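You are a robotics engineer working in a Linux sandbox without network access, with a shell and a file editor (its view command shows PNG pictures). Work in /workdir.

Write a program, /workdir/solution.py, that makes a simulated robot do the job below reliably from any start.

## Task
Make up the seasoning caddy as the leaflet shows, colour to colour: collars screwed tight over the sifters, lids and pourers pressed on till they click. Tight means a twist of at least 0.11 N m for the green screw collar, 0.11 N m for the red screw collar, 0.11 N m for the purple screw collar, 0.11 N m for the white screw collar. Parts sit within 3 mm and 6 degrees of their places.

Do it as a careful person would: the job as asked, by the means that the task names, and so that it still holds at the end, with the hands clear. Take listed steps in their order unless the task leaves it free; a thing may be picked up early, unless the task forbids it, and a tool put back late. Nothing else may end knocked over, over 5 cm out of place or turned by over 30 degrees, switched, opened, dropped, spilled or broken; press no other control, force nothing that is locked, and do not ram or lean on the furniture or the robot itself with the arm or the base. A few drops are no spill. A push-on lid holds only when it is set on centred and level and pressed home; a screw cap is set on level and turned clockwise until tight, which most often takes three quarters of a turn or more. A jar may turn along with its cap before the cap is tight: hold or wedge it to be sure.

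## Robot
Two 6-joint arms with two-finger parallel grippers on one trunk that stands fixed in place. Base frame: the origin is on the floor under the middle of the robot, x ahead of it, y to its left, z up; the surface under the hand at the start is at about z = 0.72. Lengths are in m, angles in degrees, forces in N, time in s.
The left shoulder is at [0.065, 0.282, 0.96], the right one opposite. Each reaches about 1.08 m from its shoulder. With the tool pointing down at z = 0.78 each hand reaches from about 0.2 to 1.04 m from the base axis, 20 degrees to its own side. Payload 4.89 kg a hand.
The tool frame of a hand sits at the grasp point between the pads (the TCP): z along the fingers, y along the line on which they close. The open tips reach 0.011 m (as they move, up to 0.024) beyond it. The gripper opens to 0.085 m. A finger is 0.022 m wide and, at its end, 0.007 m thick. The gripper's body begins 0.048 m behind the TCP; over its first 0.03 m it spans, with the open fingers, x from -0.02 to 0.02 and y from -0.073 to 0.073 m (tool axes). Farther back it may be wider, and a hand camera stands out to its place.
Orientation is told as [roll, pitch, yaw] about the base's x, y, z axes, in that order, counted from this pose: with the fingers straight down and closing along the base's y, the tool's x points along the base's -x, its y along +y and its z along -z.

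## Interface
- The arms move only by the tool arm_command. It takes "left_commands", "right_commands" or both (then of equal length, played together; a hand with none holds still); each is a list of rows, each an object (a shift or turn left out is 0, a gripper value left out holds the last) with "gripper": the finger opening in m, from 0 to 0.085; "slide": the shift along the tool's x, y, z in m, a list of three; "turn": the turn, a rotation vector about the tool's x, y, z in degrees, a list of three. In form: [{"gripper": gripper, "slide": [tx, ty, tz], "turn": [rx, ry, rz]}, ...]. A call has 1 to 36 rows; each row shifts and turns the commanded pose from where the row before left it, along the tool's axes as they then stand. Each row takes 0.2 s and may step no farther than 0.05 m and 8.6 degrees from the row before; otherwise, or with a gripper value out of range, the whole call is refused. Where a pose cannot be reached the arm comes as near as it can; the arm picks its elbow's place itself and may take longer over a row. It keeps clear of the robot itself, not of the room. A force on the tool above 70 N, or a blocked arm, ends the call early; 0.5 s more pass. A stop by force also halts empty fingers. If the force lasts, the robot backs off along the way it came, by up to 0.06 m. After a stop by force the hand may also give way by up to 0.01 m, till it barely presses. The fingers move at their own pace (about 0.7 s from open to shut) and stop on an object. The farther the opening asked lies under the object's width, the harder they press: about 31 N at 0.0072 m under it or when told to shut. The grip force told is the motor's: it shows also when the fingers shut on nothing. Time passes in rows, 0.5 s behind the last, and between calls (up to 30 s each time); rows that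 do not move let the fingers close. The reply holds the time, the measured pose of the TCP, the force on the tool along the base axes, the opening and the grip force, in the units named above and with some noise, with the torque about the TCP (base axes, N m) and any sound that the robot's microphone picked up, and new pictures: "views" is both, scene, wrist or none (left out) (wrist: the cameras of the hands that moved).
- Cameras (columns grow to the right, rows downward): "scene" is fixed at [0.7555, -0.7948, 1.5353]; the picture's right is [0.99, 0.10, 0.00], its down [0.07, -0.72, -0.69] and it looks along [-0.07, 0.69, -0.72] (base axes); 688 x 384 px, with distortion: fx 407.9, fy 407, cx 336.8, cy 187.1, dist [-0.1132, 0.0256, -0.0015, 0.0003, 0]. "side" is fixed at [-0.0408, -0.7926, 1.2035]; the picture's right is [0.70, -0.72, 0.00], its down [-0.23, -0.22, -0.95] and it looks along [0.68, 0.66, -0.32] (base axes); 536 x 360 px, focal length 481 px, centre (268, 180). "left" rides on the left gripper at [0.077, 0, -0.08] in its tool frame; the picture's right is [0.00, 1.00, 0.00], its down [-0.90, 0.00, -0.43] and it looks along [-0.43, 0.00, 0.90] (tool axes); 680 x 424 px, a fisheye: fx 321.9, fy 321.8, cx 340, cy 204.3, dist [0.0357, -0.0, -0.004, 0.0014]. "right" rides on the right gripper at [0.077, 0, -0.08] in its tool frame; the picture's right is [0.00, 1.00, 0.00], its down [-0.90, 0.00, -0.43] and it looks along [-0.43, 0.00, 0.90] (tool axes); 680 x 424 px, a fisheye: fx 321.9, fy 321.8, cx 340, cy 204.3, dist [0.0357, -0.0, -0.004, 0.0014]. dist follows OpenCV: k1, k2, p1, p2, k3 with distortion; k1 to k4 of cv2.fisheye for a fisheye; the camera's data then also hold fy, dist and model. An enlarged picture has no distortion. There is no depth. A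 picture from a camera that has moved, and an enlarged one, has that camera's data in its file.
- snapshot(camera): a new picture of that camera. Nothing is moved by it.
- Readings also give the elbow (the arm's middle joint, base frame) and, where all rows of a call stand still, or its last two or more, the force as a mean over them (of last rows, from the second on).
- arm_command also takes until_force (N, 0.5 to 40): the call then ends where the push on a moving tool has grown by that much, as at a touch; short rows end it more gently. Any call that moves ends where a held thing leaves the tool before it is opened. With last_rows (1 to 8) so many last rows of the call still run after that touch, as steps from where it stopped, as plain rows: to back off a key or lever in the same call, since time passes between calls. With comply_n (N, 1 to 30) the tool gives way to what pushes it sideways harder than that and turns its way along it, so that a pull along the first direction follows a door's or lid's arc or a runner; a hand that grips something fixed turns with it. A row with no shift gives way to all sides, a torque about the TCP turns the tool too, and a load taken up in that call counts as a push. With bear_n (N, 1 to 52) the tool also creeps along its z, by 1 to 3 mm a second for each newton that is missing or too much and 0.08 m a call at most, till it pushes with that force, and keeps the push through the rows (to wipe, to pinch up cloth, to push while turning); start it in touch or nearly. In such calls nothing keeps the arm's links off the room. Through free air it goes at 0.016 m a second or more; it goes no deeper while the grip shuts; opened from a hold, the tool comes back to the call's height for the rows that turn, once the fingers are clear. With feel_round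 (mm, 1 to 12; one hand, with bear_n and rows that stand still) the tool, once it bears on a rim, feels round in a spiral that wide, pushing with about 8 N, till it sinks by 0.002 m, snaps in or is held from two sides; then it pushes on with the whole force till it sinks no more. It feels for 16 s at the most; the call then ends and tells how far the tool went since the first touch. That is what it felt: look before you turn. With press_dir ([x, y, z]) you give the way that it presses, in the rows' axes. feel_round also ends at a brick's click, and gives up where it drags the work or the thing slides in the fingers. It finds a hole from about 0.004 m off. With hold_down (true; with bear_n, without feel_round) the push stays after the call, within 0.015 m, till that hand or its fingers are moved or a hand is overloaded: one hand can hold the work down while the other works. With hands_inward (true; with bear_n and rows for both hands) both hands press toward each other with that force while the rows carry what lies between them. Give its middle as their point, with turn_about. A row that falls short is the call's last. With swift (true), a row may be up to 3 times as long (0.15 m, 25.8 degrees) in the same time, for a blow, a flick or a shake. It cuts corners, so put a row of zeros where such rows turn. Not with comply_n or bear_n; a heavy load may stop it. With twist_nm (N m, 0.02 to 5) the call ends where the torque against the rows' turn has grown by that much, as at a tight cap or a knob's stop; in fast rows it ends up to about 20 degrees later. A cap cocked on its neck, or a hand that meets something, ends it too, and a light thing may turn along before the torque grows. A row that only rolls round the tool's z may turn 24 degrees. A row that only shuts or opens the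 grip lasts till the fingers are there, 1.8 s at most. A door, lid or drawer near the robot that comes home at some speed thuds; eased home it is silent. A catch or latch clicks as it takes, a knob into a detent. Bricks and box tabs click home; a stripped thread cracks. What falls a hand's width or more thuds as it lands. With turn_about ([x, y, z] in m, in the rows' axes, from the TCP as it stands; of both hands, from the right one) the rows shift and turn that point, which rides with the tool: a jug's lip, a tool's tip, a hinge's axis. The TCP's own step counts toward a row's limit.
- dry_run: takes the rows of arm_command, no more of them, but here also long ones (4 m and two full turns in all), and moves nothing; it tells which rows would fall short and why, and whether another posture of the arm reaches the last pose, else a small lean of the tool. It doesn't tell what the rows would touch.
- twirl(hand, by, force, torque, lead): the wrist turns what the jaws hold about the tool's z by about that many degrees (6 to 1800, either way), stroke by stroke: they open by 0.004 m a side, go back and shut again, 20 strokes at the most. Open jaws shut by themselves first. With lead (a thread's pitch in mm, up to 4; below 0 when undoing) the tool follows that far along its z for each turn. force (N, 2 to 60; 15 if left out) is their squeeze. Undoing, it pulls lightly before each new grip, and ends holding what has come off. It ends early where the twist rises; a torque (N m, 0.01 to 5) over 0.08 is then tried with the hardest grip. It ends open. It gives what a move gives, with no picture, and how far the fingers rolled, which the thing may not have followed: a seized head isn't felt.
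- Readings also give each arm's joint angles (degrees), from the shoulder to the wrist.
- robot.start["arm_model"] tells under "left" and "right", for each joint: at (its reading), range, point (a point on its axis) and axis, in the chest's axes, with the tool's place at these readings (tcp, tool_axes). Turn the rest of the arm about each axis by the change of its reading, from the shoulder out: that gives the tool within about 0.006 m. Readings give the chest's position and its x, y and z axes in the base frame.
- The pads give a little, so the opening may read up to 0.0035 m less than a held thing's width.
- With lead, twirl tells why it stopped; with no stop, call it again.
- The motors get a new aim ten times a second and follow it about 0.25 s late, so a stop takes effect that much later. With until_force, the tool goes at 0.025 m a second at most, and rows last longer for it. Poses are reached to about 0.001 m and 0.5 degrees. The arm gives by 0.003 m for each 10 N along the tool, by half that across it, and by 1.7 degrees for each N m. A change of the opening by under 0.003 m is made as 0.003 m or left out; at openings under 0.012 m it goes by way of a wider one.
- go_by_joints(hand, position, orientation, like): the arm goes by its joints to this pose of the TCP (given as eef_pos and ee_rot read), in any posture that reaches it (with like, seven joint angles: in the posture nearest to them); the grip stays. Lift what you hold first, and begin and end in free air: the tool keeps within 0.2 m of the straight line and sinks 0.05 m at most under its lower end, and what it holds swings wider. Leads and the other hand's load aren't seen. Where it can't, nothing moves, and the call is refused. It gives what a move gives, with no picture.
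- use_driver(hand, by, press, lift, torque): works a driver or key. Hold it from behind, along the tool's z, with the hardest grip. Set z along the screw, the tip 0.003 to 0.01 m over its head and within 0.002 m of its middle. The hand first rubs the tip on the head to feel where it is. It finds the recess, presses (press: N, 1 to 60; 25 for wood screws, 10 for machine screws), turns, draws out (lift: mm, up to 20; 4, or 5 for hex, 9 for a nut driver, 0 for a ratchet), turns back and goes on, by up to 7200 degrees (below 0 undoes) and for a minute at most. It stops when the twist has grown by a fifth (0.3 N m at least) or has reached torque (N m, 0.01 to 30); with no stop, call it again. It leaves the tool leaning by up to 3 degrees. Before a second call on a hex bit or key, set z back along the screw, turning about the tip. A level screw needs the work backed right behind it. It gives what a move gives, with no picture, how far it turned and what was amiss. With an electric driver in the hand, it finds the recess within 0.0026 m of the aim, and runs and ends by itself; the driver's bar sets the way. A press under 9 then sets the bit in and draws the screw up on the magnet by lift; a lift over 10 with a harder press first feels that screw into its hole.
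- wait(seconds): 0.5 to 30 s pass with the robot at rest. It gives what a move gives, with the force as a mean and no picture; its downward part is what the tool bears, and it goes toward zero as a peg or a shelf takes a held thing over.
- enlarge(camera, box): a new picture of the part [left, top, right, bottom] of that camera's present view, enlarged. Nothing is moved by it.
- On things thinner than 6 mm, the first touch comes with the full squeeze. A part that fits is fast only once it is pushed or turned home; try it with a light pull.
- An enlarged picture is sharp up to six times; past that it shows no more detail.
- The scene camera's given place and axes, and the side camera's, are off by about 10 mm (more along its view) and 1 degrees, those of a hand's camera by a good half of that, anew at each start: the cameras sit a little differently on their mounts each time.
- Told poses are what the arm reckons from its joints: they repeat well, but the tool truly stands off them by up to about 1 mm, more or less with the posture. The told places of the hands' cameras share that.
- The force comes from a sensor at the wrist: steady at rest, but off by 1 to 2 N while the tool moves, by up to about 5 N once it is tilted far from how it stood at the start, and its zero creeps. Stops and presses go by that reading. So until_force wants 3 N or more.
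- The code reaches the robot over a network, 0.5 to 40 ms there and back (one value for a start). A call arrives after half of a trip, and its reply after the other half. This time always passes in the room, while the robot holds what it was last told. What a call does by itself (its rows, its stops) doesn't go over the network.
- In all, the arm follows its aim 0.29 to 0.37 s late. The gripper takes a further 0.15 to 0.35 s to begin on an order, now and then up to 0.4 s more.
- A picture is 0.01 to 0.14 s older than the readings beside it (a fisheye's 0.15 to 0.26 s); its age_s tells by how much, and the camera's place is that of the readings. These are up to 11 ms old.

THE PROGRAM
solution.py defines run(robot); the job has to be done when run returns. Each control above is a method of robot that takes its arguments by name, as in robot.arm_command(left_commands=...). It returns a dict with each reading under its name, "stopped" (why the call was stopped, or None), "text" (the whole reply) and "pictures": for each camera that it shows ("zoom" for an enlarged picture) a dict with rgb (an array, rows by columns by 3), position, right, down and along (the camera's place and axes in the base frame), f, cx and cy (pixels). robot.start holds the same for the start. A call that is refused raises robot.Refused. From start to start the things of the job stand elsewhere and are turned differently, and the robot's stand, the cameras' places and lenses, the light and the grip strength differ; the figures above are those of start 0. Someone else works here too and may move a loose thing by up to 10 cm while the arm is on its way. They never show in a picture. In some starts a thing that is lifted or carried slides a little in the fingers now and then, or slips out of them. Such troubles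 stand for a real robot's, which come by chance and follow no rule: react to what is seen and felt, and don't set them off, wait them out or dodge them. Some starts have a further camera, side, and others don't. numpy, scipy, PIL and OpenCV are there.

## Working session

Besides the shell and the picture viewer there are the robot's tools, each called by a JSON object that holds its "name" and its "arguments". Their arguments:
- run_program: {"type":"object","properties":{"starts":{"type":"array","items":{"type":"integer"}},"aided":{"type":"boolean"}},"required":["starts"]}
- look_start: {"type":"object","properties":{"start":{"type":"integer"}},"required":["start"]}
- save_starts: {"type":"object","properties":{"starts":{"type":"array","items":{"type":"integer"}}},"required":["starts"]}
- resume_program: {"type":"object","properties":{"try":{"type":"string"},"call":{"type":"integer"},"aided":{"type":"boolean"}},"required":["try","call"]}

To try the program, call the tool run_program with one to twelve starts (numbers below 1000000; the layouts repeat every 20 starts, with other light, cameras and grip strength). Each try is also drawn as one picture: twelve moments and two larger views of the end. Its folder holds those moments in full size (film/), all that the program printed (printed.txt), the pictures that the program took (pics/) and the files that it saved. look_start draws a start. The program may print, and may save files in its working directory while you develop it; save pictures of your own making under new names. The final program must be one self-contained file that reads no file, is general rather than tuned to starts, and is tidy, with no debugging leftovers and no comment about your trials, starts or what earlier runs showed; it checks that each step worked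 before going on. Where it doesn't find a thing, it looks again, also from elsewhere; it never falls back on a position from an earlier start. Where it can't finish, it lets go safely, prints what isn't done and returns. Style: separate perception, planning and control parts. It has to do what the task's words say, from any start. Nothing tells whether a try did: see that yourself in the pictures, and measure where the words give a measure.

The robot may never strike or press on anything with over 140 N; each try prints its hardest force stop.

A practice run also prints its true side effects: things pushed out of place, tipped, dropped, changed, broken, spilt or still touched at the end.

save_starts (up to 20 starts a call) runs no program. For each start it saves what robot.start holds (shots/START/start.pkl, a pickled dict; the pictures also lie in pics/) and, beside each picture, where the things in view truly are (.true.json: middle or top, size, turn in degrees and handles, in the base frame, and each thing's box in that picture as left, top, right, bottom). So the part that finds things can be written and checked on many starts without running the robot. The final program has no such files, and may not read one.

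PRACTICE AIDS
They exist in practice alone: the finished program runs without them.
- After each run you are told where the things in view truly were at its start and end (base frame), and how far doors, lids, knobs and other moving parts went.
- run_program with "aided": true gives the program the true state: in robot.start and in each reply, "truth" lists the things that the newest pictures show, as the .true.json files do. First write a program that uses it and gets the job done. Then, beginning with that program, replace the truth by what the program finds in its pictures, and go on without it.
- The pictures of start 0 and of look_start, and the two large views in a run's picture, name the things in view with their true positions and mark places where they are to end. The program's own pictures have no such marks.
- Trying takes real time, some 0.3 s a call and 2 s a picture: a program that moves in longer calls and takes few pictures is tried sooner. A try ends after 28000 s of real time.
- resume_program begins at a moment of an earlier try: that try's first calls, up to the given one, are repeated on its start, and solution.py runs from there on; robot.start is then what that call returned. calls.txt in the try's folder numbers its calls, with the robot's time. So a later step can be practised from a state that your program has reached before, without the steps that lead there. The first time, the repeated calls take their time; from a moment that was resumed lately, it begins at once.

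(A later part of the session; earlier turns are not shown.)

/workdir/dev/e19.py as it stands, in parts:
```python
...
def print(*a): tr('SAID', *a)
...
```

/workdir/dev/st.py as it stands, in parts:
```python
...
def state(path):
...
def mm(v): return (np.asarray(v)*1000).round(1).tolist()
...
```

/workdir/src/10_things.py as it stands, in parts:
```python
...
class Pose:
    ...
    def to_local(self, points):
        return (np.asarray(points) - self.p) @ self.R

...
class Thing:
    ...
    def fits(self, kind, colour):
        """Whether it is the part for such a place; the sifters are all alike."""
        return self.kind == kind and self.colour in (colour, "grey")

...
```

```bash
cd /workdir; cat src/50_plan.py src/75_handle.py src/90_job.py
```

```text
# ======================================================================================================================
# Planning: reach, clearance, grasps and paths
# ======================================================================================================================

POINTING_DOWN = np.diag([-1.0, 1.0, -1.0])
CARRY_HEIGHT = TABLE + 0.145  # above the tallest loose part, wherever that may have been put
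LOW_CARRY_HEIGHT = TABLE + 0.04  # above the small parts, so that a slip does little harm
LOW_CARRY_BERTH = 0.05  # from tall things
CADDY_BERTH = 0.15  # from where the caddy was last seen, on the way to it with a part
FINGER_GAP = 0.004  # between an open finger and the part
TIP_HEIGHTS = {"jar": 0.040, "cruet": 0.062, "sifter": 0.0065, "collar": 0.003, "lid": 0.0028, "pourer": 0.004}
LYING_GRIPS = {"jar": 0.035, "cruet": 0.055, "sifter": 0.0095, "collar": 0.0125, "lid": 0.0113, "pourer": 0.013}
ROLLING_LEANS = np.radians((55, -35))  # a quarter turn apart; both keep the hand and its camera off the table


def hand_pose(position, yaw, pitch=0.0):
    """The tool pointing down, leant by pitch about its closing axis, then turned by yaw."""
    return Pose(np.asarray(position, float), turn("z", yaw) @ turn("y", pitch) @ POINTING_DOWN)


class Kinematics:
    """One arm's joint chain, built from the robot's own model."""

    def __init__(self, model, chest):
        used = [i for i, axis in enumerate(model["axis"]) if np.linalg.norm(axis) > 0.5]
        self.axes = unit(np.array(model["axis"])[used] @ chest.R.T)
        self.points = chest.to_world(np.array(model["point"])[used])
        self.home = np.radians(model["at"])[used]
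        self.limits = np.radians(model["range"])[used].T
        tool_axes = Rotation.from_matrix(np.array(model["tool_axes"]).T).as_matrix()
        self.tool = chest @ Pose(np.array(model["tcp"]), tool_axes)
        self.base = self.points[0]
        self.home_bearing = self.bearing(self.tool.p)

    def bearing(self, point):
        return np.arctan2(point[1] - self.base[1], point[0] - self.base[0])

    def forward(self, joints):
        """The tool's pose, and a point on each joint's axis with that axis."""
        turns = Rotation.from_rotvec(self.axes * (joints - self.home)[:, None]).as_matrix()
        frame, points, axes = Pose(np.zeros(3)), [], []
        for R, point, axis in zip(turns, self.points, self.axes):
            points.append(frame.to_world(point))
            axes.append(frame.R @ axis)
            frame = frame @ Pose(point - R @ point, R)
        return frame @ self.tool, np.array(points), np.array(axes)

    def solve(self, pose, spare):
        """Joint angles that put the tool at the pose in the arm's usual posture, or None.

        They keep off the ends of their ranges: well with a spare of 1, not at all with 0.
        """
        joints = self.home.copy()
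        swing = self.bearing(pose.p) - self.home_bearing
        joints[0] += swing * self.axes[0, 2]
        joints[-1] += wrap(pose.yaw - self.tool.yaw - swing) * np.sign(self.axes[-1, 2])
        for _ in range(25):
            tool, points, axes = self.forward(joints)
            error = np.concatenate([pose.p - tool.p, 0.3 * Rotation.from_matrix(pose.R @ tool.R.T).as_rotvec()])
            if np.linalg.norm(error) < 3e-4:
                joints[-1] = wrap(joints[-1])
                low, high = self.limits + spare * np.radians([[10, 8, 18, 10, 10, 8], [-10, -8, -8, -10, -10, -8]])
                inside = (joints > low).all() and (joints < high).all()
                return joints if inside and np.sin(joints[4]) * np.sin(self.home[4]) > 0.3 + 0.1 * spare else None
            slopes = np.vstack([np.cross(axes, tool.p - points).T, 0.3 * axes.T])
            step = slopes.T @ np.linalg.solve(slopes @ slopes.T + 1e-4 * np.eye(6), error)
            joints += step * min(1.0, 0.4 / abs(step).max())
        return None

    def wrist_yaw(self, pose):
        """The tool's yaw, counted so that going from one such yaw to another keeps the last joint in its range."""
        reach = np.linalg.norm((pose.p - self.base)[:2])
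        offset = self.axes[1] @ (self.tool.p - self.base)
        middle = self.bearing(pose.p) - np.arcsin(np.clip(offset / reach, -1, 1))
        return middle + wrap(pose.yaw - middle)

    def link_points(self, joints):
        """Points along the middle of the forearm and the wrist."""
        points = self.forward(joints)[1]
        return np.concatenate([np.linspace(points[i], points[i + 1], 6) for i in (2, 3, 4)])


def hand_points(opening):
    """Points all over the hand's surface, in the tool frame."""
    clouds = []
    for index, (low, high) in enumerate(hand_boxes(opening)):
        spacing = 0.006 if index < 4 else 0.014
        counts = np.ceil((high - low) / spacing).astype(int) + 1
        cells = np.array(list(itertools.product(*map(range, counts))))
        clouds.append(low + (high - low) * cells[((cells == 0) | (cells == counts - 1)).any(1)] / (counts - 1))
    return np.concatenate(clouds)


class Scene:
    """What is known to be where: the caddy with the parts seated in it, the loose parts and the leaflet."""

    def __init__(self, caddy, leaflet):
        self.caddy, self.leaflet = caddy, leaflet
        self.loose = []
        self.seated = {}  # (kind, colour of the pocket) -> pose in the caddy's frame
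        self.lost = []  # parts as they were last known before they fell or were missed
        self.spots = []
        self.unhandy = []  # places from which a part had to be shifted before it could be worked on
        self.span = (-LEAFLET_HALF_WIDTH, LEAFLET_HALF_WIDTH)  # how far to either side of the leaflet parts were seen

    def seated_thing(self, kind, colour):
        return Thing(kind, colour if kind != "sifter" else "grey", self.caddy @ self.seated[kind, colour])

    def seated_things(self):
        return [self.seated_thing(*place) for place in self.seated]

    def place_of(self, kind, colour):
        """Where a part is to end."""
        if kind not in BASE_OF:
            return pocket_pose(self.caddy, colour)
        return self.seated_thing(BASE_OF[kind], colour).pose.shifted(UP * SEAT_HEIGHTS[kind])

    def take_in(self, found):
        """Adds newly seen loose parts. Each replaces what was thought to lie at its place, unless that is far surer."""
        for thing in found:
            rivals = [other for other in self.loose if thing.crowds(other, 0.03)]
            if all(str(other) == str(thing) or other.score < thing.score + 0.3 for other in rivals):
                self.loose = [thing] + [other for other in self.loose if other not in rivals]
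        asides = [*self.span, *(self.leaflet.to_local(thing.middle)[1] for thing in found)]
        self.span = min(asides), max(asides)

    def seat(self, kind, colour, pose):
        """Notes a part as standing level in its place, at this pose as seen from above."""
        seat = Pose.flat(*pose.p[:2], self.place_of(kind, colour).p[2], pose.yaw)
        self.seated[kind, colour] = self.caddy.inverse() @ seat

    def unseat(self, kind, colour):
        """Counts a part as no longer in its place, and returns it as it was thought to stand there."""
        thing = self.seated_thing(kind, colour)
        del self.seated[kind, colour]
        return thing

    def loosen(self, kind, colour, proud):
        """Counts a part that sits badly in its place as a loose one that rests there, this far above its seat."""
        thing = self.unseat(kind, colour)
        self.loose.append(Thing(kind, thing.colour, thing.pose.shifted(UP * proud), 2.0))

    def write_off(self, thing):
        """Counts a part as lost, and doubts whatever is seen in its place later."""
        self.loose = [other for other in self.loose if other is not thing]
        self.lost.append(thing)

    def doubts(self, thing):
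        """How often a part of this kind has been written off at this one's place."""
        return sum(other.kind == thing.kind and np.linalg.norm(other.middle - thing.middle) < 0.02
                   for other in self.lost)

    def likeliest(self, kind, colour):
        """The loose part that is most surely of this kind and fits this colour, or None."""
        def sureness(thing):
            return thing.score - 0.3 * self.doubts(thing) - max(np.linalg.norm(thing.middle - self.caddy.p) - 0.3, 0)

        return max((thing for thing in self.loose if thing.fits(kind, colour)), key=sureness, default=None)

    def mark_spots(self, plan, bareness):
        """Notes where parts can be put down: where some lie now, and on bare table within the span that they cover."""
        sure = np.array([thing.middle for thing in self.loose if thing.score > 0.9] + [self.caddy.p])
        span = self.leaflet.to_local(sure)[:, :2]
        places = np.dstack([plan.x, plan.y, np.full_like(plan.x, TABLE)])[::8, ::8][bareness[::8, ::8] > 0.035]
        places = np.concatenate([places, sure[:-1]])
        local = self.leaflet.to_local(places)[:, :2]
        self.spots = list(places[((local > span.min(0) + 0.02) & (local < span.max(0) - 0.02)).all(1), :2])

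    def in_front_of(self, thing, eye):
        """The other parts that lie between the eye and this one, as seen from above."""
        reach = level_gap(thing.middle, eye)
        return [other for other in self.loose + self.seated_things()
                if level_gap(other.middle, eye) < reach and 0.01 < level_gap(other.middle, thing.middle) < reach]

    def ruled_out(self, point):
        """Whether no loose part can lie on the table there."""
        depth, aside, _ = self.leaflet.to_local(point)
        return (depth > LEAFLET_DEPTH or (depth > 0 and abs(aside) < LEAFLET_HALF_WIDTH)
                or (abs(self.caddy.to_local(point)[:2]) < np.add(CADDY_HALF, 0.005)).all())

    def prisms(self, things):
        """Upright obstacles as (pose, half sizes of the core, radius round the core, top)."""
        prisms = [(self.caddy, CADDY_HALF, 0.0, TABLE + CADDY_HEIGHT)]
        for thing in things:
            shape, pose = thing.shape, thing.pose
            top = thing.middle[2] + (shape.height - thing.length / 2) * abs(pose.R[2, 2]) + shape.radius * thing.slant
            if thing.attitude == LYING or thing.leaning:
                flat = Pose.flat(*thing.middle[:2], yaw=thing.heading)
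                half_length = thing.length / 2 * thing.slant + shape.radius * abs(pose.R[2, 2])
                prisms.append((flat, (half_length, shape.radius), 0.0, top))
                if thing.kind == "pourer":
                    prisms.append((flat.nudged((0.024, 0, 0, 0, 0, 0)), (0.012, 0), 0.004, top - 0.01))
            elif shape.square:
                prisms += [(pose, (0.02, 0.02), 0.004, top - 0.014), (pose, (0, 0), shape.contours[1][2] + 0.002, top)]
            elif thing.kind == "pourer":
                prisms += [(pose, (0, 0), shape.radius, pose.p[2] + POURER_CAP), (pose, (0, 0), 0.004, top)]
            else:
                prisms.append((pose, (0, 0), shape.radius, top))
        return prisms

    def clearance(self, points, target=None):
        """The least distance from the points to anything but the table and the parts that stand at the target point.

        What stands to the sides of the job's things is not known, so the table is taken to rise there like a bank.
        """
        things = [thing for thing in self.loose + self.seated_things()
                  if target is None or level_gap(thing.middle, target) > 0.01]
        depth, aside, height = self.leaflet.to_local(points).T
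        face = height * np.sin(LEAFLET_LEAN) - depth * np.cos(LEAFLET_LEAN)
        card = np.max([face, -depth, abs(aside) - LEAFLET_HALF_WIDTH, height - LEAFLET_HEIGHT], axis=0)
        bank = np.minimum(np.maximum(self.span[0] - aside, aside - self.span[1]) - 0.045, 0.25)
        least = min(card.min() - 0.003, LEAFLET_DEPTH - depth.max(), (height - bank).min())
        low, high = points.min(0), points.max(0)
        for pose, half, radius, top in self.prisms(things):
            away = np.maximum(low - pose.p, pose.p - high)[:2].max() - np.hypot(*half) - radius
            if max(away, low[2] - top) < least:
                beyond = abs(pose.to_local(points)[:, :2]) - half
                sideways = np.linalg.norm(np.maximum(beyond, 0), axis=1) + np.minimum(beyond.max(1), 0) - radius
                least = min(least, np.maximum(sideways, points[:, 2] - top).min())
        return least

    def off_caddy(self, points):
        """How far points are from the caddy, as seen from above."""
        return np.linalg.norm(np.maximum(abs(self.caddy.to_local(points)[..., :2]) - CADDY_HALF, 0), axis=-1)

    def off_bottles(self, point):
        """How far a point is from the nearest loose jar or cruet, as seen from above."""
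        return min((level_gap(point, thing.middle) - thing.shape.radius for thing in self.loose if thing.shape.square),
                   default=1.0)

    def room_for(self, chain, poses, body, target=None, spare=1.0):
        """The least clearance of the body's points and the arm's links over the tool poses; -1 if out of reach."""
        least = 1.0
        for pose in poses:
            joints = chain.solve(pose, spare)
            if joints is None:
                return -1.0
            links = self.clearance(chain.link_points(joints), target) - 0.06
            least = min(least, links, self.clearance(pose.to_world(body), target))
        return least


def roomiest(scene, chain, poses, body, target, twist=0.0):
    """These tool poses, each come to from above, as far as there is room: most room first, then the wrist nearest to
    this twist from straight."""
    ranked = []
    for pose in poses:
        lowest = pose.to_world(body)[:, 2].min()
        stops = [pose.shifted(UP * rise) for rise in (max(CARRY_HEIGHT + 0.01 - lowest, 0.07), 0.06, 0.025, 0)]
        room = scene.room_for(chain, stops, body, target) if lowest > TABLE + 0.001 else 0
        if room > 0.002:
            ranked.append((min(room, 0.012) - 0.0012 * abs(wrap(pose.yaw - chain.bearing(pose.p) - twist)), pose))
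    return [pose for _, pose in sorted(ranked, key=lambda entry: -entry[0])]


def free_spots(scene, chains):
    """Places at which to put a part down, well within reach and off the trunk: most room first, and well spread."""
    def merit(spot):
        room = scene.clearance(np.array([[*spot, TABLE + 0.005]]))
        strain = sum(max(abs(np.linalg.norm(spot - chain.base[:2]) - 0.55) - 0.12, 0) for chain in chains)
        strain += max(np.linalg.norm(spot - scene.caddy.p[:2]) - 0.27, 0) + max(0.4 - np.linalg.norm(spot), 0)
        failures = sum(level_gap(spot, place) < 0.04 for place in scene.unhandy)
        return min(room, 0.1) - 0.5 * strain - 0.03 * failures if room > 0.045 else -np.inf

    chosen = []
    for value, spot in sorted(((merit(spot), spot) for spot in scene.spots), key=lambda entry: -entry[0]):
        if value > -np.inf and all(np.linalg.norm(spot - other) > 0.05 for other in chosen):
< truncated lines 268-355 >
...ed.loose = [other for other in scene.loose if other not in gone]
        if any(roomiest(cleared, chain, grasps, open_hand(thing), thing.middle) for chain in chains):
            yield from gone


def setting_down(part, rest):
    """The tool pose that brings a held part to rest; a little higher if the fingers would meet the table first."""
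    tool = rest.pose @ part.pose.inverse()
    return tool.shifted(UP * np.clip(TABLE + 0.0012 - tool.to_world(open_hand(part))[:, 2].min(), 0, 0.012))


def glide(chain, start, end):
    """A function from 0..1 to the poses between two, with the wrist turning the way that its range allows."""
    yaws = chain.wrist_yaw(start), chain.wrist_yaw(end)
    leans = [turn("z", -yaw) @ pose.R for yaw, pose in zip(yaws, (start, end))]
    change = Rotation.from_matrix(leans[0].T @ leans[1]).as_rotvec()

    def between(share):
        lean = leans[0] @ Rotation.from_rotvec(share * change).as_matrix()
        return Pose(start.p + share * (end.p - start.p), turn("z", yaws[0] + share * (yaws[1] - yaws[0])) @ lean)

    return between, np.linalg.norm(end.p - start.p), abs(yaws[1] - yaws[0]) + np.linalg.norm(change)


def sampled(chain, corners, shift, angle):
    """Poses along the path through the corners, no farther apart than the shift and the angle."""
    poses = corners[:1]
    for start, end in zip(corners, corners[1:]):
        between, length, turned = glide(chain, start, end)
        poses += map(between, np.linspace(0, 1, int(max(length / shift, turned / angle)) + 2)[1:])
    return poses


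def plain_routes(scene, chain, first, last):
    """Ways across between two poses: straight, bowed away from the trunk, and drawn back from the leaflet."""
    drawn_back = [pose.shifted((min(0, scene.leaflet.p[0] - 0.09 - pose.p[0]), 0, 0)) for pose in (first, last)]
    bow = glide(chain, first, last)[0](0.5)
    bow = bow.shifted((max(0, chain.base[0] + 0.45 - bow.p[0]), 0, 0))
    return [[first, last], [first, bow, last], [first, *drawn_back, last]]


def routes_round_caddy(scene, chain, first, last):
    """The ways round the caddy that keep a load off its pockets and gaps better than the straight one does.

    They go by its corners, and may come in to the end square to the nearest side.
    """
    def cost(points):
        track = np.concatenate([np.linspace(a, b, 60) for a, b in zip(points, points[1:])])
        return np.linalg.norm(np.diff(track, axis=0), axis=1) @ (1 + 15 * (scene.off_caddy(track[1:]) < 0.025))

    x, y = np.add(CADDY_HALF, 0.04)
    along, across, _ = scene.caddy.to_local(last.p)
    marks = scene.caddy.to_world([(x, y, 0), (x, -y, 0), (-x, -y, 0), (-x, y, 0),
                                  (along, np.copysign(y, across), 0), (np.copysign(x, along), across, 0)])
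    marks[:, 2] = max(first.p[2], last.p[2])
    by_corners = [[]] + [[(start + step * index) % 4 for index in range(count)]
                         for start in range(4) for step, count in ((1, 1), (1, 2), (-1, 2))]
    entries = [[]] if scene.off_caddy(last.p) else [[], [4], [5]]
    ways = [[first.p, *marks[corners + entry], last.p] for corners in by_corners for entry in entries]
    between = glide(chain, first, last)[0]
    routes = []
    for points in sorted((way for way in ways if cost(way) < cost([first.p, last.p]) - 0.1), key=cost)[:8]:
        lengths = np.cumsum(np.linalg.norm(np.diff(points, axis=0), axis=1))
        shares = lengths / lengths[-1]
        routes.append([first] + [Pose(point, between(share).R) for point, share in zip(points[1:], shares)])
    return routes


def begun_low(scene, chain, route, body, height, berth):
    """The route with its beginning brought down to this height, for as long as it stays this far from the caddy and
    nothing tall is near."""
    def lowered(pose):
        return pose.shifted(UP * (height - pose.p[2]))

    def safe(pose):
        return (scene.off_caddy(pose.p) > berth and scene.off_bottles(pose.p) > LOW_CARRY_BERTH
                and scene.room_for(chain, [lowered(pose)], body, spare=0.4) > 0.008)

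    if not safe(route[0]):
        return route
    for count in range(1, len(route)):
        leg = sampled(chain, route[count - 1:count + 1], 0.02, 0.2)
        reached = list(itertools.takewhile(safe, leg))
        if len(reached) < len(leg):
            return [*map(lowered, route[:count] + reached[-1:]), *reached[-1:], *route[count:]]
    return [*map(lowered, route)]


def plan_path(scene, chain, start, end, body, loaded=False):
    """Poses that lead up, across and down to the end pose, no higher than it takes to clear everything; or None."""
    sag = max(pose.p[2] - pose.to_world(body)[:, 2].min() for pose in (start, end))
    most, best = -0.003, None
    for height in CARRY_HEIGHT + sag + np.arange(0, 0.16, 0.03):
        first, last = (pose.shifted(UP * max(0, height - pose.p[2])) for pose in (start, end))
        needed = np.clip(scene.room_for(chain, [first, last], body, spare=0.4) - 0.002, 0.004, 0.02)
        routes = routes_round_caddy(scene, chain, first, last) if loaded else []
        for route in routes + plain_routes(scene, chain, first, last):
            surplus = scene.room_for(chain, sampled(chain, route, 0.025, 0.25), body, spare=0.4) - needed
            if surplus > most:
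                most, best = surplus, route
            if most >= 0:
                break
        if most >= 0:
            break
    low = LOW_CARRY_HEIGHT + sag
    berth = LOW_CARRY_BERTH if scene.off_caddy(end.p) else CADDY_BERTH
    if best and loaded and start.p[2] < low:
        best = begun_low(scene, chain, best, body, low, berth)
    if best and loaded and end.p[2] < low + 0.02 < best[-1].p[2]:
        best = begun_low(scene, chain, best[::-1], body, low, berth)[::-1]
    return best and best + [end]
# ======================================================================================================================
# The job: picking up and putting down
# ======================================================================================================================

def take(cell, arm, thing, grasp):
    """Looks at the part from close by, lowers the open fingers round it, grips it and lifts it a little."""
    grip = grasp.inverse() @ thing.pose
    above = UP * (thing.outline()[:, 2].max() + HOVER - grasp.p[2])
    arm.set_opening(clear_opening(thing))
    cell.travel(arm, grasp.shifted(above))
    if not looks_like(thing, confirm(cell.scene, arm, thing)):
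        raise Missing(thing)
    grasp = thing.pose @ grip.inverse()
    arm.move(grasp.shifted(above - UP * 0.02))
    if arm.feel_toward(grasp, 5):
        raise Missing(thing)
    confirm(cell.scene, arm, thing)
    arm.move(thing.pose @ grip.inverse())
    arm.close_on(thing)
    cell.scene.loose.remove(thing)
    arm.rise(arm.pose.p[2] + 0.015)


def resting_place(cell, arm, pitch):
    """The tool pose that sets the held part on a free spot, pitched by this much and handy for the worker; or None."""
    scene, part, worker = cell.scene, arm.held, cell.worker
    attitude = part.at(arm.pose.nudged((0, 0, 0, 0, pitch, 0)) @ part.pose).settled()

    def handy(thing):
        if scene.clearance(thing.outline()) < 0.012:
            return False
        if thing.attitude == UPRIGHT or thing.attitude not in thing.shape.attitudes:
            return True
        return any(roomiest(scene, worker.chain, grasps[::3], open_hand(thing), None)
                   for grasps, _ in rolling_grasps(thing))

    for spot in free_spots(scene, {arm.chain, worker.chain}):
        rests = [part.resting(spot, turn("z", angle) @ attitude) for angle in np.radians(np.arange(0, 360, 20))]
        tool = cell.choose(arm, [setting_down(part, rest) for rest in rests if handy(rest)], open_hand(part))
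        if tool:
            return tool
    return None


def touch_down(cell, arm, pitch):
    """Lowers the held part on a free spot. Returns the pose that it should have, and how far above that it touched."""
    part = arm.held
    tool = resting_place(cell, arm, pitch) or resting_place(cell, arm, 0.0)
    if tool is None:
        raise Setback(f"no room to put the {part} down")
    rest = tool @ part.pose
    cell.travel(arm, tool.shifted(UP * 0.04))
    if seen_in_hand(arm):
        tool = rest @ part.pose.inverse()
    arm.move(tool.shifted(UP * 0.025))
    arm.feel_toward(tool.shifted(-UP * 0.004), 4, row=0.003)
    if not arm.gripping():
        raise Setback(f"the {part} has left the fingers")
    return rest, arm.pose.p[2] - tool.p[2]


def put_down(cell, arm, pitch=0.0):
    """Sets the held part on the table, pitched by this much if there is room for that.

    If it touches too early, it is tried elsewhere; the same touch there means that it hangs lower in the fingers.
    """
    scene = cell.scene
    rest, early = touch_down(cell, arm, pitch)
    if early > 0.012:
        scene.unhandy += [rest.p] * 3
        rest, again = touch_down(cell, arm, 0.0)
        if again > 0.012 and abs(again - early) > 0.003:
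            raise Setback(f"the {arm.held} did not come down on the table")
    part = arm.release()
    part = part.resting(part.middle[:2], rest.R)
    scene.take_in([part])
    arm.rise_over(part)
    if part.attitude not in part.shape.attitudes:
        look_round(cell, part)


def bring(cell, thing):
    """Moves a part a step nearer to standing where the worker can take it. Returns whether there was room for that."""
    arms = sorted(cell.arms, key=lambda arm: level_gap(arm.chain.base, thing.middle))
    for ways, arm in itertools.product(ways_to_bring(thing), arms):
        for grasps, pitch in ways:
            grasp = cell.choose(arm, grasps, open_hand(thing), thing.middle)
            if grasp:
                take(cell, arm, thing, grasp)
                seen_in_hand(arm)
                if not pitch:
                    cell.scene.unhandy.append(thing.middle)
                put_down(cell, arm, pitch)
                return True
    return False


def make_room(cell, thing):
    """Moves a neighbour out of the way of a part, once a second look has borne that part out."""
    scene = cell.scene
    neighbours = in_the_way(scene, [arm.chain for arm in cell.arms], thing)
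    if not (scene.doubts(thing) and any(bring(cell, other) for other in neighbours)):
        raise Missing(thing)


def pick_up(cell, kind, colour):
    """Ends with the part for this place held upright in the worker's hand."""
    for _ in range(8):
        thing = find(cell, kind, colour)
        grasps = standing_grasps(thing, 0) if thing.attitude == UPRIGHT else []
        grasp = cell.choose(cell.worker, grasps, open_hand(thing), thing.middle)
        if grasp:
            take(cell, cell.worker, thing, grasp)
            check_hold(cell.worker)
            return
        if not bring(cell, thing):
            make_room(cell, thing)
    raise Setback(f"the {thing} cannot be brought within reach")


# ======================================================================================================================
# The job: its steps in order, and what to do when one fails
# ======================================================================================================================

PLACES = [(kind, colour) for kind in STEPS for colour in SHAPES["jar" if kind == "sifter" else kind].colours]
ATTEMPT_TWISTS = np.radians((0, 0, 60, -60, 30, -30, 100, -100))


def recover(cell, setback, kind, colour):
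    """Frees the hands where need be, and gets what is known of the scene in line with what is there.

    A part that has slipped out right over its place is taken to lie there, until it is felt for and looked at.
    """
    scene = cell.scene
    lost = [setback.thing] if isinstance(setback, Missing) else []
    for arm in cell.arms:
        if arm.held and not arm.gripping():
            part = arm.release()
            lost.append(part)
            place = scene.place_of(kind, colour)
            if part.fits(kind, colour) and level_gap(part.middle, place.p) < 0.015:
                scene.seat(kind, colour, Pose(place.p, part.pose.R))
    for thing in lost:
        scene.write_off(thing)
    if isinstance(setback, CaddyMoved):
        find_caddy(cell)
    if isinstance(setback, Blocked) and not lost:
        scene.unhandy += [setback.point] * 3
        look_round(cell, Thing(kind, colour, Pose(setback.point)))
    for arm in cell.arms:
        ready = arm is cell.worker and arm.held and arm.held.kind == kind and arm.held.pose.R[2, 2] < -0.97
        if arm.held and (isinstance(setback, BadHold) or not ready):
            put_down(cell, arm)
    for thing in lost:
        look_round(cell, thing)


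def work_on(cell, kind, colour):
    """Takes the part for a place from wherever it has got to until it is fast there."""
    if (kind, colour) in cell.scene.seated:
        hover_over(cell, kind, colour, cell.twist)
        if kind in BASE_OF:
            level_out(cell, kind, colour)
    else:
        if cell.worker.held is None:
            pick_up(cell, kind, colour)
        set_on(cell, colour)
    FINISHING[kind](cell, kind, colour)
    cell.done.add((kind, colour))


def still_to_do(cell):
    return [place for place in PLACES if place not in cell.done]


def assemble(cell):
    """Works on the first place that is not done, again and again; each place gets so many attempts."""
    twists = {place: list(ATTEMPT_TWISTS) for place in PLACES}
    setback = None
    while still_to_do(cell):
        place = still_to_do(cell)[0]
        if not twists[place]:
            raise Stuck(f"every attempt at the {place[1]} place's {place[0]} has failed")
        cell.twist = twists[place].pop(0)
        try:
            if setback:
                recover(cell, setback, *place)
            work_on(cell, *place)
            setback = None
        except Setback as trouble:
            setback = trouble
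            print(f"Trying again: {setback}.")


def empty_hand(cell, arm):
    """Puts down what an arm still holds: on a free spot, or failing that on whatever is under it."""
    try:
        if arm.held and arm.gripping():
            put_down(cell, arm)
    except Setback:
        for part in arm.load():
            arm.feel_toward(arm.aim.shifted(UP * (TABLE - part.outline()[:, 2].min())), 4)
    if arm.held:
        arm.release()


def withdraw(cell):
    """Takes both hands out of the way, empty."""
    for arm in cell.arms:
        try:
            empty_hand(cell, arm)
            cell.park(arm)
        except Setback as trouble:
            print(f"The {arm.hand} arm could not withdraw: {trouble}.")


def run(robot):
    cell = Cell(robot)
    try:
        first_survey(cell)
        assemble(cell)
    except Stuck as trouble:
        print(f"Giving up: {trouble}.")
    withdraw(cell)
    left = ", ".join(f"{kind} ({colour})" for kind, colour in still_to_do(cell))
    print(f"Not done: {left}." if left else "The caddy is made up.")
```

```bash
cd /workdir; sed -n 266,358p src/50_plan.py; cat src/65_cell.py; cat dev/t43.py; export PYTHONPATH=$PYTHONPATH:dev; python3 - <<'E'
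from st import *
for r,f in (('15','pourer_yellow'),('16','pourer_brown'),('18','pourer_brown'),('7','pourer_brown'),('17','jar_purple'),('17','jar_green'),('18','jar_purple'),('11','jar_purple'),('19','sifter_green'),('7','sifter_green'),('4','sifter_green')):
    sc,ch=state(f'runs/039_start{r}/f_{f}.pkl'); k,c=f.split('_')
    print(r,f,'caddy',mm(sc.caddy.p)[:2],round(np.degrees(sc.caddy.yaw)),'leaf',mm(sc.leaflet.p)[:2],round(np.degrees(sc.leaflet.yaw)),'span',mm(sc.span))
    for t in [t for t in sc.loose if t.fits(k,c)][:2]+[t for t in sc.lost if t.fits(k,c)][-1:]:
        print('    ',t,t.attitude,mm(t.middle),'leafloc',mm(sc.leaflet.to_local(t.middle))[:2],'caddyloc',mm(sc.caddy.to_local(t.middle))[:2],'head',round(np.degrees(t.heading)),round(t.score,2))
E
```

```text
    for value, spot in sorted(((merit(spot), spot) for spot in scene.spots), key=lambda entry: -entry[0]):
        if value > -np.inf and all(np.linalg.norm(spot - other) > 0.05 for other in chosen):
            chosen.append(spot)
    return chosen[:12]


def grip_width(thing):
    """Where a part that rests like this is taken: an overturned sifter by its plug, all else at its widest."""
    return 2 * (SIFTER_PLUG if (thing.kind, thing.attitude) == ("sifter", OVERTURNED) else thing.shape.radius)


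def clear_opening(thing):
    return 2 * (thing.shape.radius + FINGER_GAP)


def open_hand(thing):
    """Points over the hand as it is opened to go round a part."""
    return hand_points(clear_opening(thing))


def fitting_turns(thing):
    """The turns about its own axis that leave a part as good as before."""
    return np.radians(np.arange(0, 360, 90 if thing.shape.square else 15))


def grasp_at(thing, tips, yaw, lean):
    """The tool pose that has the ends of the fingers at this point once they have closed on the part."""
    tool = hand_pose(tips, yaw, lean)
    return tool.shifted(-fingertip(grip_width(thing)) * tool.R[:, 2])


def standing_grasps(thing, lean, short=0.0):
    """Tool poses that take an upright or overturned part by its sides, leant by this much about the closing axis.

    The fingers may stay short of its middle, on the side that the hand leans to. Where the part itself leans, they
    lean with it, and only those are kept whose fingers close on the level.
    """
    level = thing.turned_about_middle(thing.settled())
    height = TIP_HEIGHTS[thing.kind] + 0.009 * abs(np.sin(lean)) - thing.length / 2
    tips = short * np.sign(lean) - 0.007 * np.sin(2 * lean), 0, height
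    yaws = thing.heading + np.array([0, np.pi]) if thing.leaning else thing.pose.yaw + fitting_turns(thing)
    grasps = [grasp_at(thing, thing.middle + turn("z", yaw) @ tips, yaw, lean) for yaw in yaws]
    return [thing.pose @ level.pose.inverse() @ grasp for grasp in grasps]


def lying_grasp(thing, about, lean):
    """The tool pose that takes a lying part across its axis, turned from its heading and leant by these angles."""
    depth = min(thing.shape.radius - 0.0035 - 0.011 * abs(np.sin(lean)), 0.0066)
    tips = thing.pose.to_world(UP * LYING_GRIPS[thing.kind]) - UP * depth
    return grasp_at(thing, tips, thing.heading + about, lean)


def rolling_grasps(thing):
    """Grasps, each list with its lean, from which a quarter turn of the hand brings a part nearer to upright."""
    if thing.attitude == LYING:
        return [([lying_grasp(thing, np.pi * (lean < 0), lean)], lean) for lean in ROLLING_LEANS]
    return [(standing_grasps(thing, lean), lean) for lean in ROLLING_LEANS]


def ways_to_bring(thing):
    """Groups of ways to move a part that cannot be taken upright from straight above, best first.

    A way is a list of grasps and how far the hand is to pitch before it puts the part down. A part that is not upright
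    is rolled over by a quarter turn; where there is no room for that, it is first laid elsewhere. A round one that has
    got into a corner is taken by its free side.
    """
    cornered = []
    if thing.attitude == LYING:
        shifts = [([lying_grasp(thing, about, lean) for about in (0, np.pi) for lean in np.radians(leans)], 0.0)
                  for leans in ((0,), (20, -20), (40, -35))]
    else:
        shifts = [(standing_grasps(thing, lean), 0.0) for lean in np.radians((0, 15, -15, 30, -30, 42))]
        cornered = [(standing_grasps(thing, lean, short), 0.0)
                    for short in (0.006, 0.01, 0.014, 0.018) for lean in np.radians((-8, 8))]
    rolls = [(grasps, -np.sign(lean) * np.pi / 2) for grasps, lean in rolling_grasps(thing)]
    half = len(shifts) // 2
    return [rolls * (thing.attitude != UPRIGHT), shifts[:half], shifts[half:],
            cornered * (thing.kind in PAINTED_RINGS)]


def in_the_way(scene, chains, thing):
    """Yields the loose neighbours of a part whose going would make room to take it: singly if that will do."""
    def gap(other):
        return level_gap(other.middle, thing.middle)

    near = sorted((other for other in scene.loose if other is not thing and gap(other) < 0.14), key=gap)[:4]
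    grasps = [grasp for ways in ways_to_bring(thing)[:3] for way in ways for grasp in way[0]]
    cleared = copy.copy(scene)
    for gone in (group for count in (1, 2, 3) for group in itertools.combinations(near, count)):
        cleared.loose = [other for other in scene.loose if other not in gone]
        if any(roomiest(cleared, chain, grasps, open_hand(thing), thing.middle) for chain in chains):
            yield from gone

# ======================================================================================================================
# Control: both arms in the scene
# ======================================================================================================================

SURVEY_HEIGHT = TABLE + 0.36
SHOULDER_SLACK = 0.015
WARY_FORCE = 8
PARKING = {"right": (0.42, -0.60), "left": (0.38, 0.64)}


class Cell:
    """The two arms and the scene that they share. One arm works at a time while the other waits at its side."""

    def __init__(self, robot):
        readings = dict(robot.start)
        self.arms = [Arm(robot, hand, readings) for hand in PARKING]
        self.scene = None
        self.done = set()  # the places, as (kind, colour), whose parts have been fastened and checked
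        self.twist = 0.0  # the turn of the wrist to prefer, so that a new attempt comes from another side

    @property
    def worker(self):
        """The arm that assembles; the other one only brings parts within its reach."""
        return self.arms[0]

    def park(self, arm):
        spot = hand_pose((*PARKING[arm.hand], SURVEY_HEIGHT), 0)
        if pose_gap(arm.pose, spot)[0] > 0.01:
            self.follow(arm, spot)

    def make_way_for(self, arm):
        for other in self.arms:
            if other is not arm:
                self.park(other)

    def follow(self, arm, target):
        """Goes to the pose by a clear way. Down among the parts, it goes slowly enough to stop at a touch."""
        if self.scene is None:
            arm.rise(target.p[2])
            arm.move(target)
            return
        path = arm.held and plan_path(self.scene, arm.chain, arm.pose, target, arm.body(), loaded=True)
        if not (path and arm.can_follow(path)):
            path = plan_path(self.scene, arm.chain, arm.pose, target, arm.body())
        if path is None:
            raise Setback(f"no clear way for the {arm.hand} arm")
        for pose in path:
            sinking = pose.p[2] < arm.pose.p[2] - 0.01 and pose.to_world(arm.body())[:, 2].min() < CARRY_HEIGHT - 0.01
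            arm.move(pose, pace=0.7 if arm.held else 1.0, **({"until_force": WARY_FORCE} if sinking else {}))

    def travel(self, arm, target):
        self.make_way_for(arm)
        self.follow(arm, target)

    def choose(self, arm, poses, body, target=None):
        """The best of the tool poses that the arm has room and reach for, or None.

        The way back up has to stay open even if the hand ends a little nearer to the other shoulder than planned.
        """
        other, = (other for other in self.arms if other is not arm)
        for pose in roomiest(self.scene, arm.chain, poses, body, target, self.twist)[:8]:
            self.make_way_for(arm)
            path = plan_path(self.scene, arm.chain, arm.pose, pose, body)
            slack = SHOULDER_SLACK * unit((other.chain.base - pose.p) * (1, 1, 0))
            if path and arm.can_follow(path + [pose.shifted(slack), path[-2].shifted(slack)]):
                return pose
        return None


from st import *
import glob
def ways(scene,chains,t):
    out=[]
    for gi,ws in enumerate(ways_to_bring(t)):
        for grasps,pitch in ws:
            b=open_hand(t)
            out.append((gi,[round(1000*max(min(scene.room_for(ch,[g.shifted(UP*r) for r in (0.1,0.06,0.025,0)],b,t.middle), 1 if g.to_world(b)[:,2].min()>TABLE+0.001 else -0.5) for g in grasps)) for ch in chains.values()]))
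    return out
for s in (6,7):
    scene,chains=state(f'runs/037_start{s}/s_survey.pkl')
    later,_=state(f'runs/037_start{s}/s_jar.pkl')
    t=[x for x in later.loose if x.kind=='jar'][0]
    scene.loose=[x for x in scene.loose if str(x)!='white jar']+[t]
    print(s,mm(t.middle),np.degrees(t.heading),[(str(x),mm(x.middle-t.middle)[:2]) for x in scene.loose if level_gap(x.middle,t.middle)<0.15],scene.span,scene.leaflet.to_local(t.middle))
    print(ways(scene,chains,t))
    t=[x for x in later.loose if x.kind=='jar'][0]; print('later',ways(later,chains,t))
scene,chains=state('runs/037_start11/t_97.pkl'); t=scene.loose[0]; print([(str(x),mm(x.middle-t.middle)[:2]) for x in scene.loose if level_gap(x.middle,t.middle)<0.15]); print(ways(scene,chains,t))
15 pourer_yellow caddy [614.2, -249.4] -90 leaf [826.9, -251.6] 0 span [-371.7, 336.9]
     yellow pourer 1 [571.7, -429.7, 734.0] leafloc [-254.7, -178.8] caddyloc [180.4, -42.3] head -171 1.22
     yellow pourer 1 [571.9, -429.6, 734.0] leafloc [-254.6, -178.6] caddyloc [180.3, -42.2] head -170 1.2
16 pourer_brown caddy [514.9, -150.1] -90 leaf [726.0, -151.4] 0 span [-287.3, 359.9]
     brown pourer 0 [432.4, -387.6, 771.4] leafloc [-293.0, -236.9] caddyloc [237.6, -82.4] head -18 0.95
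18 pourer_brown caddy [564.0, -149.5] -90 leaf [767.5, -175.5] -1 span [-341.3, 386.6]
     brown pourer 1 [699.7, -146.3, 734.0] leafloc [-68.3, 27.8] caddyloc [-2.9, 135.7] head 82 0.86
     brown pourer 1 [699.5, -146.4, 734.0] leafloc [-68.5, 27.7] caddyloc [-2.8, 135.6] head 82 0.89
7 pourer_brown caddy [441.5, -204.8] -21 leaf [776.7, -201.3] 0 span [-338.9, 342.5]
     brown pourer 1 [761.5, -411.4, 734.0] leafloc [-14.8, -210.1] caddyloc [373.5, -75.1] head -109 0.94
     brown pourer 1 [761.4, -411.3, 734.0] leafloc [-14.9, -210.0] caddyloc [373.3, -75.0] head -109 0.9
17 jar_purple caddy [515.6, -150.0] -90 leaf [726.5, -150.0] 0 span [-357.1, 367.4]
     purple jar 0 [645.8, -98.3, 912.7] leafloc [-80.8, 51.6] caddyloc [-51.8, 130.2] head 134 1.4
17 jar_green caddy [515.6, -150.3] -90 leaf [726.5, -150.0] 0 span [-357.1, 367.5]
     green jar 0 [474.8, -68.2, 773.0] leafloc [-251.9, 81.2] caddyloc [-82.0, -41.0] head 0 0.0
18 jar_purple caddy [564.1, -149.4] -90 leaf [767.5, -175.5] -1 span [-341.2, 386.0]
     purple jar 1 [741.7, -159.7, 744.0] leafloc [-26.1, 15.2] caddyloc [10.6, 177.6] head 84 1.22
     purple jar 1 [741.6, -159.9, 744.0] leafloc [-26.2, 15.1] caddyloc [10.8, 177.5] head 84 1.18
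11 jar_purple caddy [518.3, -104.5] -92 leaf [721.7, -102.2] 1 span [-332.7, 360.4]
     purple jar 0 [390.4, 53.4, 912.2] leafloc [-329.9, 158.6] caddyloc [-152.6, -134.3] head 20 1.28
19 sifter_green caddy [564.6, -150.0] -90 leaf [776.7, -150.3] 0 span [-341.9, 351.9]
     sifter 2 [434.7, -275.4, 725.5] leafloc [-341.7, -125.7] caddyloc [125.4, -129.9] head 0 1.34
     sifter 2 [435.7, -276.8, 725.5] leafloc [-340.8, -127.1] caddyloc [126.8, -128.9] head 0 1.35
7 sifter_green caddy [441.5, -204.8] -21 leaf [776.7, -201.3] 0 span [-338.9, 342.5]
     sifter 0 [338.7, -165.7, 763.5] leafloc [-438.1, 34.9] caddyloc [-110.0, -1.2] head 0 1.59
     sifter 0 [338.4, -165.9, 763.5] leafloc [-438.3, 34.6] caddyloc [-110.2, -1.5] head 0 1.63
4 sifter_green caddy [516.5, -91.3] -88 leaf [701.1, -95.9] 0 span [-295.4, 339.0]
     sifter 0 [517.1, -147.8, 763.5] leafloc [-184.1, -51.7] caddyloc [56.6, -0.9] head 0 1.62
     sifter 0 [518.5, -147.4, 763.5] leafloc [-182.7, -51.3] caddyloc [56.2, 0.5] head 0 1.62
```

```bash
cd /workdir; for s in 19 7 4; do echo "=== $s"; awk '/FALL.* gap /{f=1} f{print} /FAILED/{if(f)exit}' runs/039_start$s/trace.txt | grep -vE "^  loose|pic .* (caddy|top)" | cut -c1-230 | head -48; done
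```

```text
=== 19
=== 7
FALL 981.5 gap sifter [-111.0, 0.0, 103.0] 142
SAID Trying again: let fall.
# 981.5 recover let fall sifter green
# 983.0 look_round sifter
# 993.3 work_on sifter green
# 993.3 survey_again (0.03, 0.08) sifter
# 1094.7 take right sifter ([322.9, -161.5, 788.5], -15, 'lean', -8)
 pic 162 table sifter [338.3, -165.0, 758.0] d [0.7, 0.4] 0.0 q 0.98
 pic 163 table sifter [338.0, -165.0, 758.0] d [-0.3, 0.0] 0.0 q 0.97
SAID Trying again: the sifter is not where it was.
# 1129.5 recover the sifter is not where it was sifter green
# 1129.5 look_round sifter
# 1143.3 work_on sifter green
ROOM sifter 2 [198.6, -143.3, 738.4] 0
SAID Trying again: the sifter is not where it was.
# 1151.0 recover the sifter is not where it was sifter green
# 1151.0 look_round sifter
# 1166.7 work_on sifter green
# 1166.7 survey_again (0.03, 0.08) sifter
# 1265.1 take right sifter ([323.6, -158.3, 788.5], -15, 'lean', -8)
 pic 187 table sifter [338.6, -161.7, 758.0] d [0.2, 0.6] 0.0 q 0.99
 pic 188 table sifter [339.1, -161.8, 758.0] d [0.5, -0.1] 0.0 q 0.99
    1297.2 arm_command {} [324.3, -157.3, 791.4] F [0.9, 0.3, 0.9] T [-0.04, 0.11, -0.01] w 0.0292 ['stopped in row 2 (right hand): the held thing left the tool']
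SAID Trying again: the sifter is not where it was.
# 1298.7 recover the sifter is not where it was sifter green
# 1298.7 look_round sifter
# 1312.5 work_on sifter green
# 1312.5 survey_again (0.03, 0.08) sifter
# 1422.3 take right sifter ([322.6, -162.1, 788.5], -15, 'lean', -8)
 pic 209 table sifter [338.2, -165.6, 758.0] d [0.8, 0.5] 0.0 q 0.96
 pic 210 table sifter [338.4, -165.9, 758.0] d [0.2, -0.3] 0.0 q 0.95
SAID Trying again: the sifter is not where it was.
# 1455.6 recover the sifter is not where it was sifter green
# 1455.6 look_round sifter
# 1468.3 work_on sifter green
# 1468.3 survey_again (0.03, 0.08) sifter
# 1577.5 take right sifter ([323.2, -162.0, 788.5], -15, 'lean', -8)
 pic 231 table sifter [338.4, -165.4, 758.0] d [0.5, 0.5] 0.0 q 0.95
 pic 232 table sifter [338.7, -165.7, 758.0] d [0.3, -0.2] 0.0 q 0.98
    1609.6 arm_command {} [324.3, -161.5, 791.7] F [0.6, 0.0, 1.6] T [0.02, 0.09, -0.03] w 0.0297 ['stopped in row 2 (right hand): the held thing left the tool']
SAID Trying again: the sifter is not where it was.
FAILED ('sifter', 'green') every attempt at the green place's sifter has failed
=== 4
FALL 902.5 gap sifter [54.0, -0.0, 103.0] 134
SAID Trying again: let fall.
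# 902.5 recover let fall sifter green
# 904.0 look_round sifter
# 916.9 work_on sifter green
# 916.9 survey_again (0.03, 0.08) sifter
# 1017.1 take right sifter ([517.8, -130.1, 788.5], -90, 'lean', -8)
 pic 154 table sifter [518.2, -145.7, 758.0] d [0.4, -0.3] 0.0 q 0.98
 pic 155 table sifter [518.0, -145.9, 758.0] d [-0.1, -0.2] 0.0 q 0.97
SAID Trying again: the sifter is not where it was.
# 1054.5 recover the sifter is not where it was sifter green
# 1054.5 look_round sifter
# 1070.1 work_on sifter green
# 1070.1 survey_again (0.03, 0.08) sifter
# 1171.8 take right sifter ([517.8, -130.6, 788.5], -90, 'lean', -8)
 pic 176 table sifter [518.3, -146.5, 758.0] d [0.5, -0.6] 0.0 q 0.99
 pic 177 table sifter [517.9, -146.7, 758.0] d [-0.4, -0.3] 0.0 q 0.97
SAID Trying again: the sifter is not where it was.
# 1207.0 recover the sifter is not where it was sifter green
# 1207.0 look_round sifter
# 1223.7 work_on sifter green
# 1223.7 survey_again (0.03, 0.08) sifter
# 1331.7 take right sifter ([517.8, -130.9, 788.5], -90, 'lean', -8)
 pic 198 table sifter [517.9, -146.3, 758.0] d [0.1, -0.1] 0.0 q 0.97
 pic 199 table sifter [517.5, -147.1, 758.0] d [-0.4, -0.8] 0.0 q 0.99
SAID Trying again: the sifter is not where it was.
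# 1366.3 recover the sifter is not where it was sifter green
# 1366.3 look_round sifter
# 1381.9 work_on sifter green
# 1381.9 survey_again (0.03, 0.08) sifter
# 1490.7 take right sifter ([518.7, -131.3, 788.5], -90, 'lean', -8)
 pic 220 table sifter [518.9, -146.9, 758.0] d [0.2, -0.3] 0.0 q 0.97
 pic 221 table sifter [518.5, -147.4, 758.0] d [-0.3, -0.5] 0.0 q 0.99
SAID Trying again: the sifter is not where it was.
# 1525.8 recover the sifter is not where it was sifter green
# 1525.8 look_round sifter
# 1542.5 work_on sifter green
# 1542.5 survey_again (0.03, 0.08) sifter
# 1652.6 take right sifter ([517.5, -131.4, 788.5], -90, 'lean', -8)
 pic 242 table sifter [517.4, -147.1, 758.0] d [-0.2, -0.4] 0.0 q 0.99
 pic 243 table sifter [517.1, -147.8, 758.0] d [-0.2, -0.8] 0.0 q 0.99
SAID Trying again: the sifter is not where it was.
FAILED ('sifter', 'green') every attempt at the green place's sifter has failed
```

```bash
cd /workdir; grep -h ROOM runs/039_start*/trace.txt -c; for s in 13 14 6 17 11 19 4 16; do echo "== $s"; grep -A1 ROOM runs/039_start$s/trace.txt | cut -c1-150 | head -8; done; echo "=== 19"; awk '/work_on sifter green/{f=1} f{print} /FAILED/{if(f)exit}' runs/039_start19/trace.txt | grep -vE "^  loose|pic .* (caddy|top)" | cut -c1-230 | head -30;  echo "=== 16"; awk '/1642.0 take/{f=1} f{print} /FAILED/{if(f)exit}' runs/039_start16/trace.txt | cut -c1-260 | head -20
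```

```text
4
0
2
0
8
0
2
12
0
0
2
6
== 13
ROOM sifter 0 [628.0, -326.5, 725.5] 0
SAID Trying again: the sifter is not where it was.
--
ROOM sifter 0 [628.2, -326.4, 725.5] 1
# 1371.8 take right brown cruet ([657.8, -359.2, 803.5], -42, 'lean', 0)
== 14
== 6
ROOM brown pourer 1 [468.3, 65.4, 734.0] 0
SAID Trying again: the brown pourer is not where it was.
--
ROOM brown pourer 1 [468.2, 65.4, 734.0] 1
# 1954.0 take left white collar ([430.5, 59.8, 744.7], 15, 'lean', 0)
== 17
ROOM red jar 1 [473.8, -373.5, 744.0] 0
SAID Trying again: the red jar is not where it was.
--
ROOM red jar 1 [473.6, -373.2, 744.0] 1
# 701.1 take right green jar ([531.2, -340.9, 781.5], 0, 'lean', 0)
== 11
ROOM white jar 0 [479.5, -335.4, 763.0] 0
SAID Trying again: the white jar is not where it was.
--
ROOM white jar 0 [479.6, -335.4, 763.0] 1
# 218.2 take right red jar ([495.3, -387.1, 781.5], 118, 'lean', 0)
--
ROOM brown pourer 1 [532.8, 105.2, 734.0] 0
SAID Trying again: the brown pourer is not where it was.
== 19
== 4
== 16
=== 19
# 697.8 work_on sifter green
# 697.8 take right sifter ([441.7, -284.5, 751.8], 45, 'lean', 15)
 pic 118 table sifter [439.5, -285.9, 731.0] d [-0.3, 0.5] 0.0 q 0.93
 pic 119 table sifter [439.7, -285.9, 731.0] d [0.2, -0.0] 0.0 q 0.96
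    715.5 arm_command {} [443.5, -283.3, 756.6] F [-0.8, -0.6, 3.6] T [0.02, -0.14, 0.03] w 0.0168 ['stopped in row 2 (right hand): the held thing left the tool']
SAID Trying again: the sifter is not where it was.
# 717.2 recover the sifter is not where it was sifter green
# 717.2 look_round sifter
# 729.5 work_on sifter green
# 729.5 take right sifter ([439.5, -285.1, 751.8], -15, 'lean', 15)
 pic 123 table sifter [437.6, -284.0, 731.0] d [0.6, 0.4] 0.0 q 0.76
 pic 124 table sifter [437.4, -284.0, 731.0] d [-0.2, 0.0] 0.0 q 0.89
SAID Trying again: the sifter is not where it was.
# 750.8 recover the sifter is not where it was sifter green
# 750.8 look_round sifter
# 764.4 work_on sifter green
# 764.4 take right sifter ([439.8, -284.3, 751.8], -15, 'lean', 15)
 pic 128 table sifter [437.0, -283.2, 731.0] d [-0.2, 0.4] 0.0 q 0.75
 pic 129 table sifter [437.7, -283.4, 731.0] d [0.6, -0.2] 0.0 q 0.89
    796.6 arm_command {} [440.1, -283.9, 769.4] F [0.2, -0.4, 1.2] T [0.03, -0.01, -0.01] w 0.0204 ['stopped in row 2 (right hand): the held thing left the tool']
SAID Trying again: the right arm was stopped: stopped in row 2 (right hand): the held thing left the tool; the commanded pose is now the measured one.
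# 796.6 recover the right arm was stopped: stopped in row 2 (right hand): the held thing left the tool; the commanded pose is now the measured one sifter green
# 798.3 look_round sifter
# 811.7 work_on sifter green
# 811.7 take right sifter ([439.6, -278.3, 751.8], -15, 'lean', 15)
 pic 133 table sifter [437.4, -277.3, 731.0] d [0.4, 0.3] 0.0 q 0.77
 pic 134 table sifter [437.2, -277.3, 731.0] d [-0.2, -0.0] 0.0 q 0.9
    843.2 arm_command {} [440.0, -278.7, 751.7] F [-0.5, -1.6, 1.2] T [0.18, -0.09, -0.04] w 0.0297 ['stopped in row 2 (right hand): the held thing left the tool']
    844.0 arm_command {} [439.4, -278.8, 766.9] F [-0.3, -0.9, 0.9] T [0.1, -0.07, -0.04] w 0.0183 ['stopped in row 2 (right hand): the held thing left the tool']
SAID Trying again: the right arm was stopped: stopped in row 2 (right hand): the held thing left the tool; the commanded pose is now the measured one.
=== 16
# 1642.0 take right brown pourer ([529.4, -373.7, 746.2], 9, 'lean', 55)
 pic 241 table brown pourer [496.0, -376.7, 734.0] d [-1.2, 2.1] -4.7 q 0.54
 pic 242 table brown pourer [495.5, -376.3, 734.0] d [-0.5, 0.3] -2.4 q 0.43
 pic 243 hand brown pourer [13.2, -0.5, 28.7] d [4.4, -0.5, -5.0] [1.2, 21.6, -1.2] q 0.75 w 0.0281
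# 1676.4 put_down right -1.5707963267948966
SAID Trying again: no room to put the brown pourer down.
# 1676.4 recover no room to put the brown pourer down pourer brown
# 1676.4 put_down right
SAID Trying again: no room to put the brown pourer down.
# 1676.4 recover no room to put the brown pourer down pourer brown
# 1676.4 put_down right
SAID Trying again: no room to put the brown pourer down.
# 1676.4 recover no room to put the brown pourer down pourer brown
# 1676.4 put_down right
SAID Trying again: no room to put the brown pourer down.
# 1676.4 recover no room to put the brown pourer down pourer brown
# 1676.4 put_down right
SAID Trying again: no room to put the brown pourer down.
FAILED ('pourer', 'brown') every attempt at the brown place's pourer has failed
```

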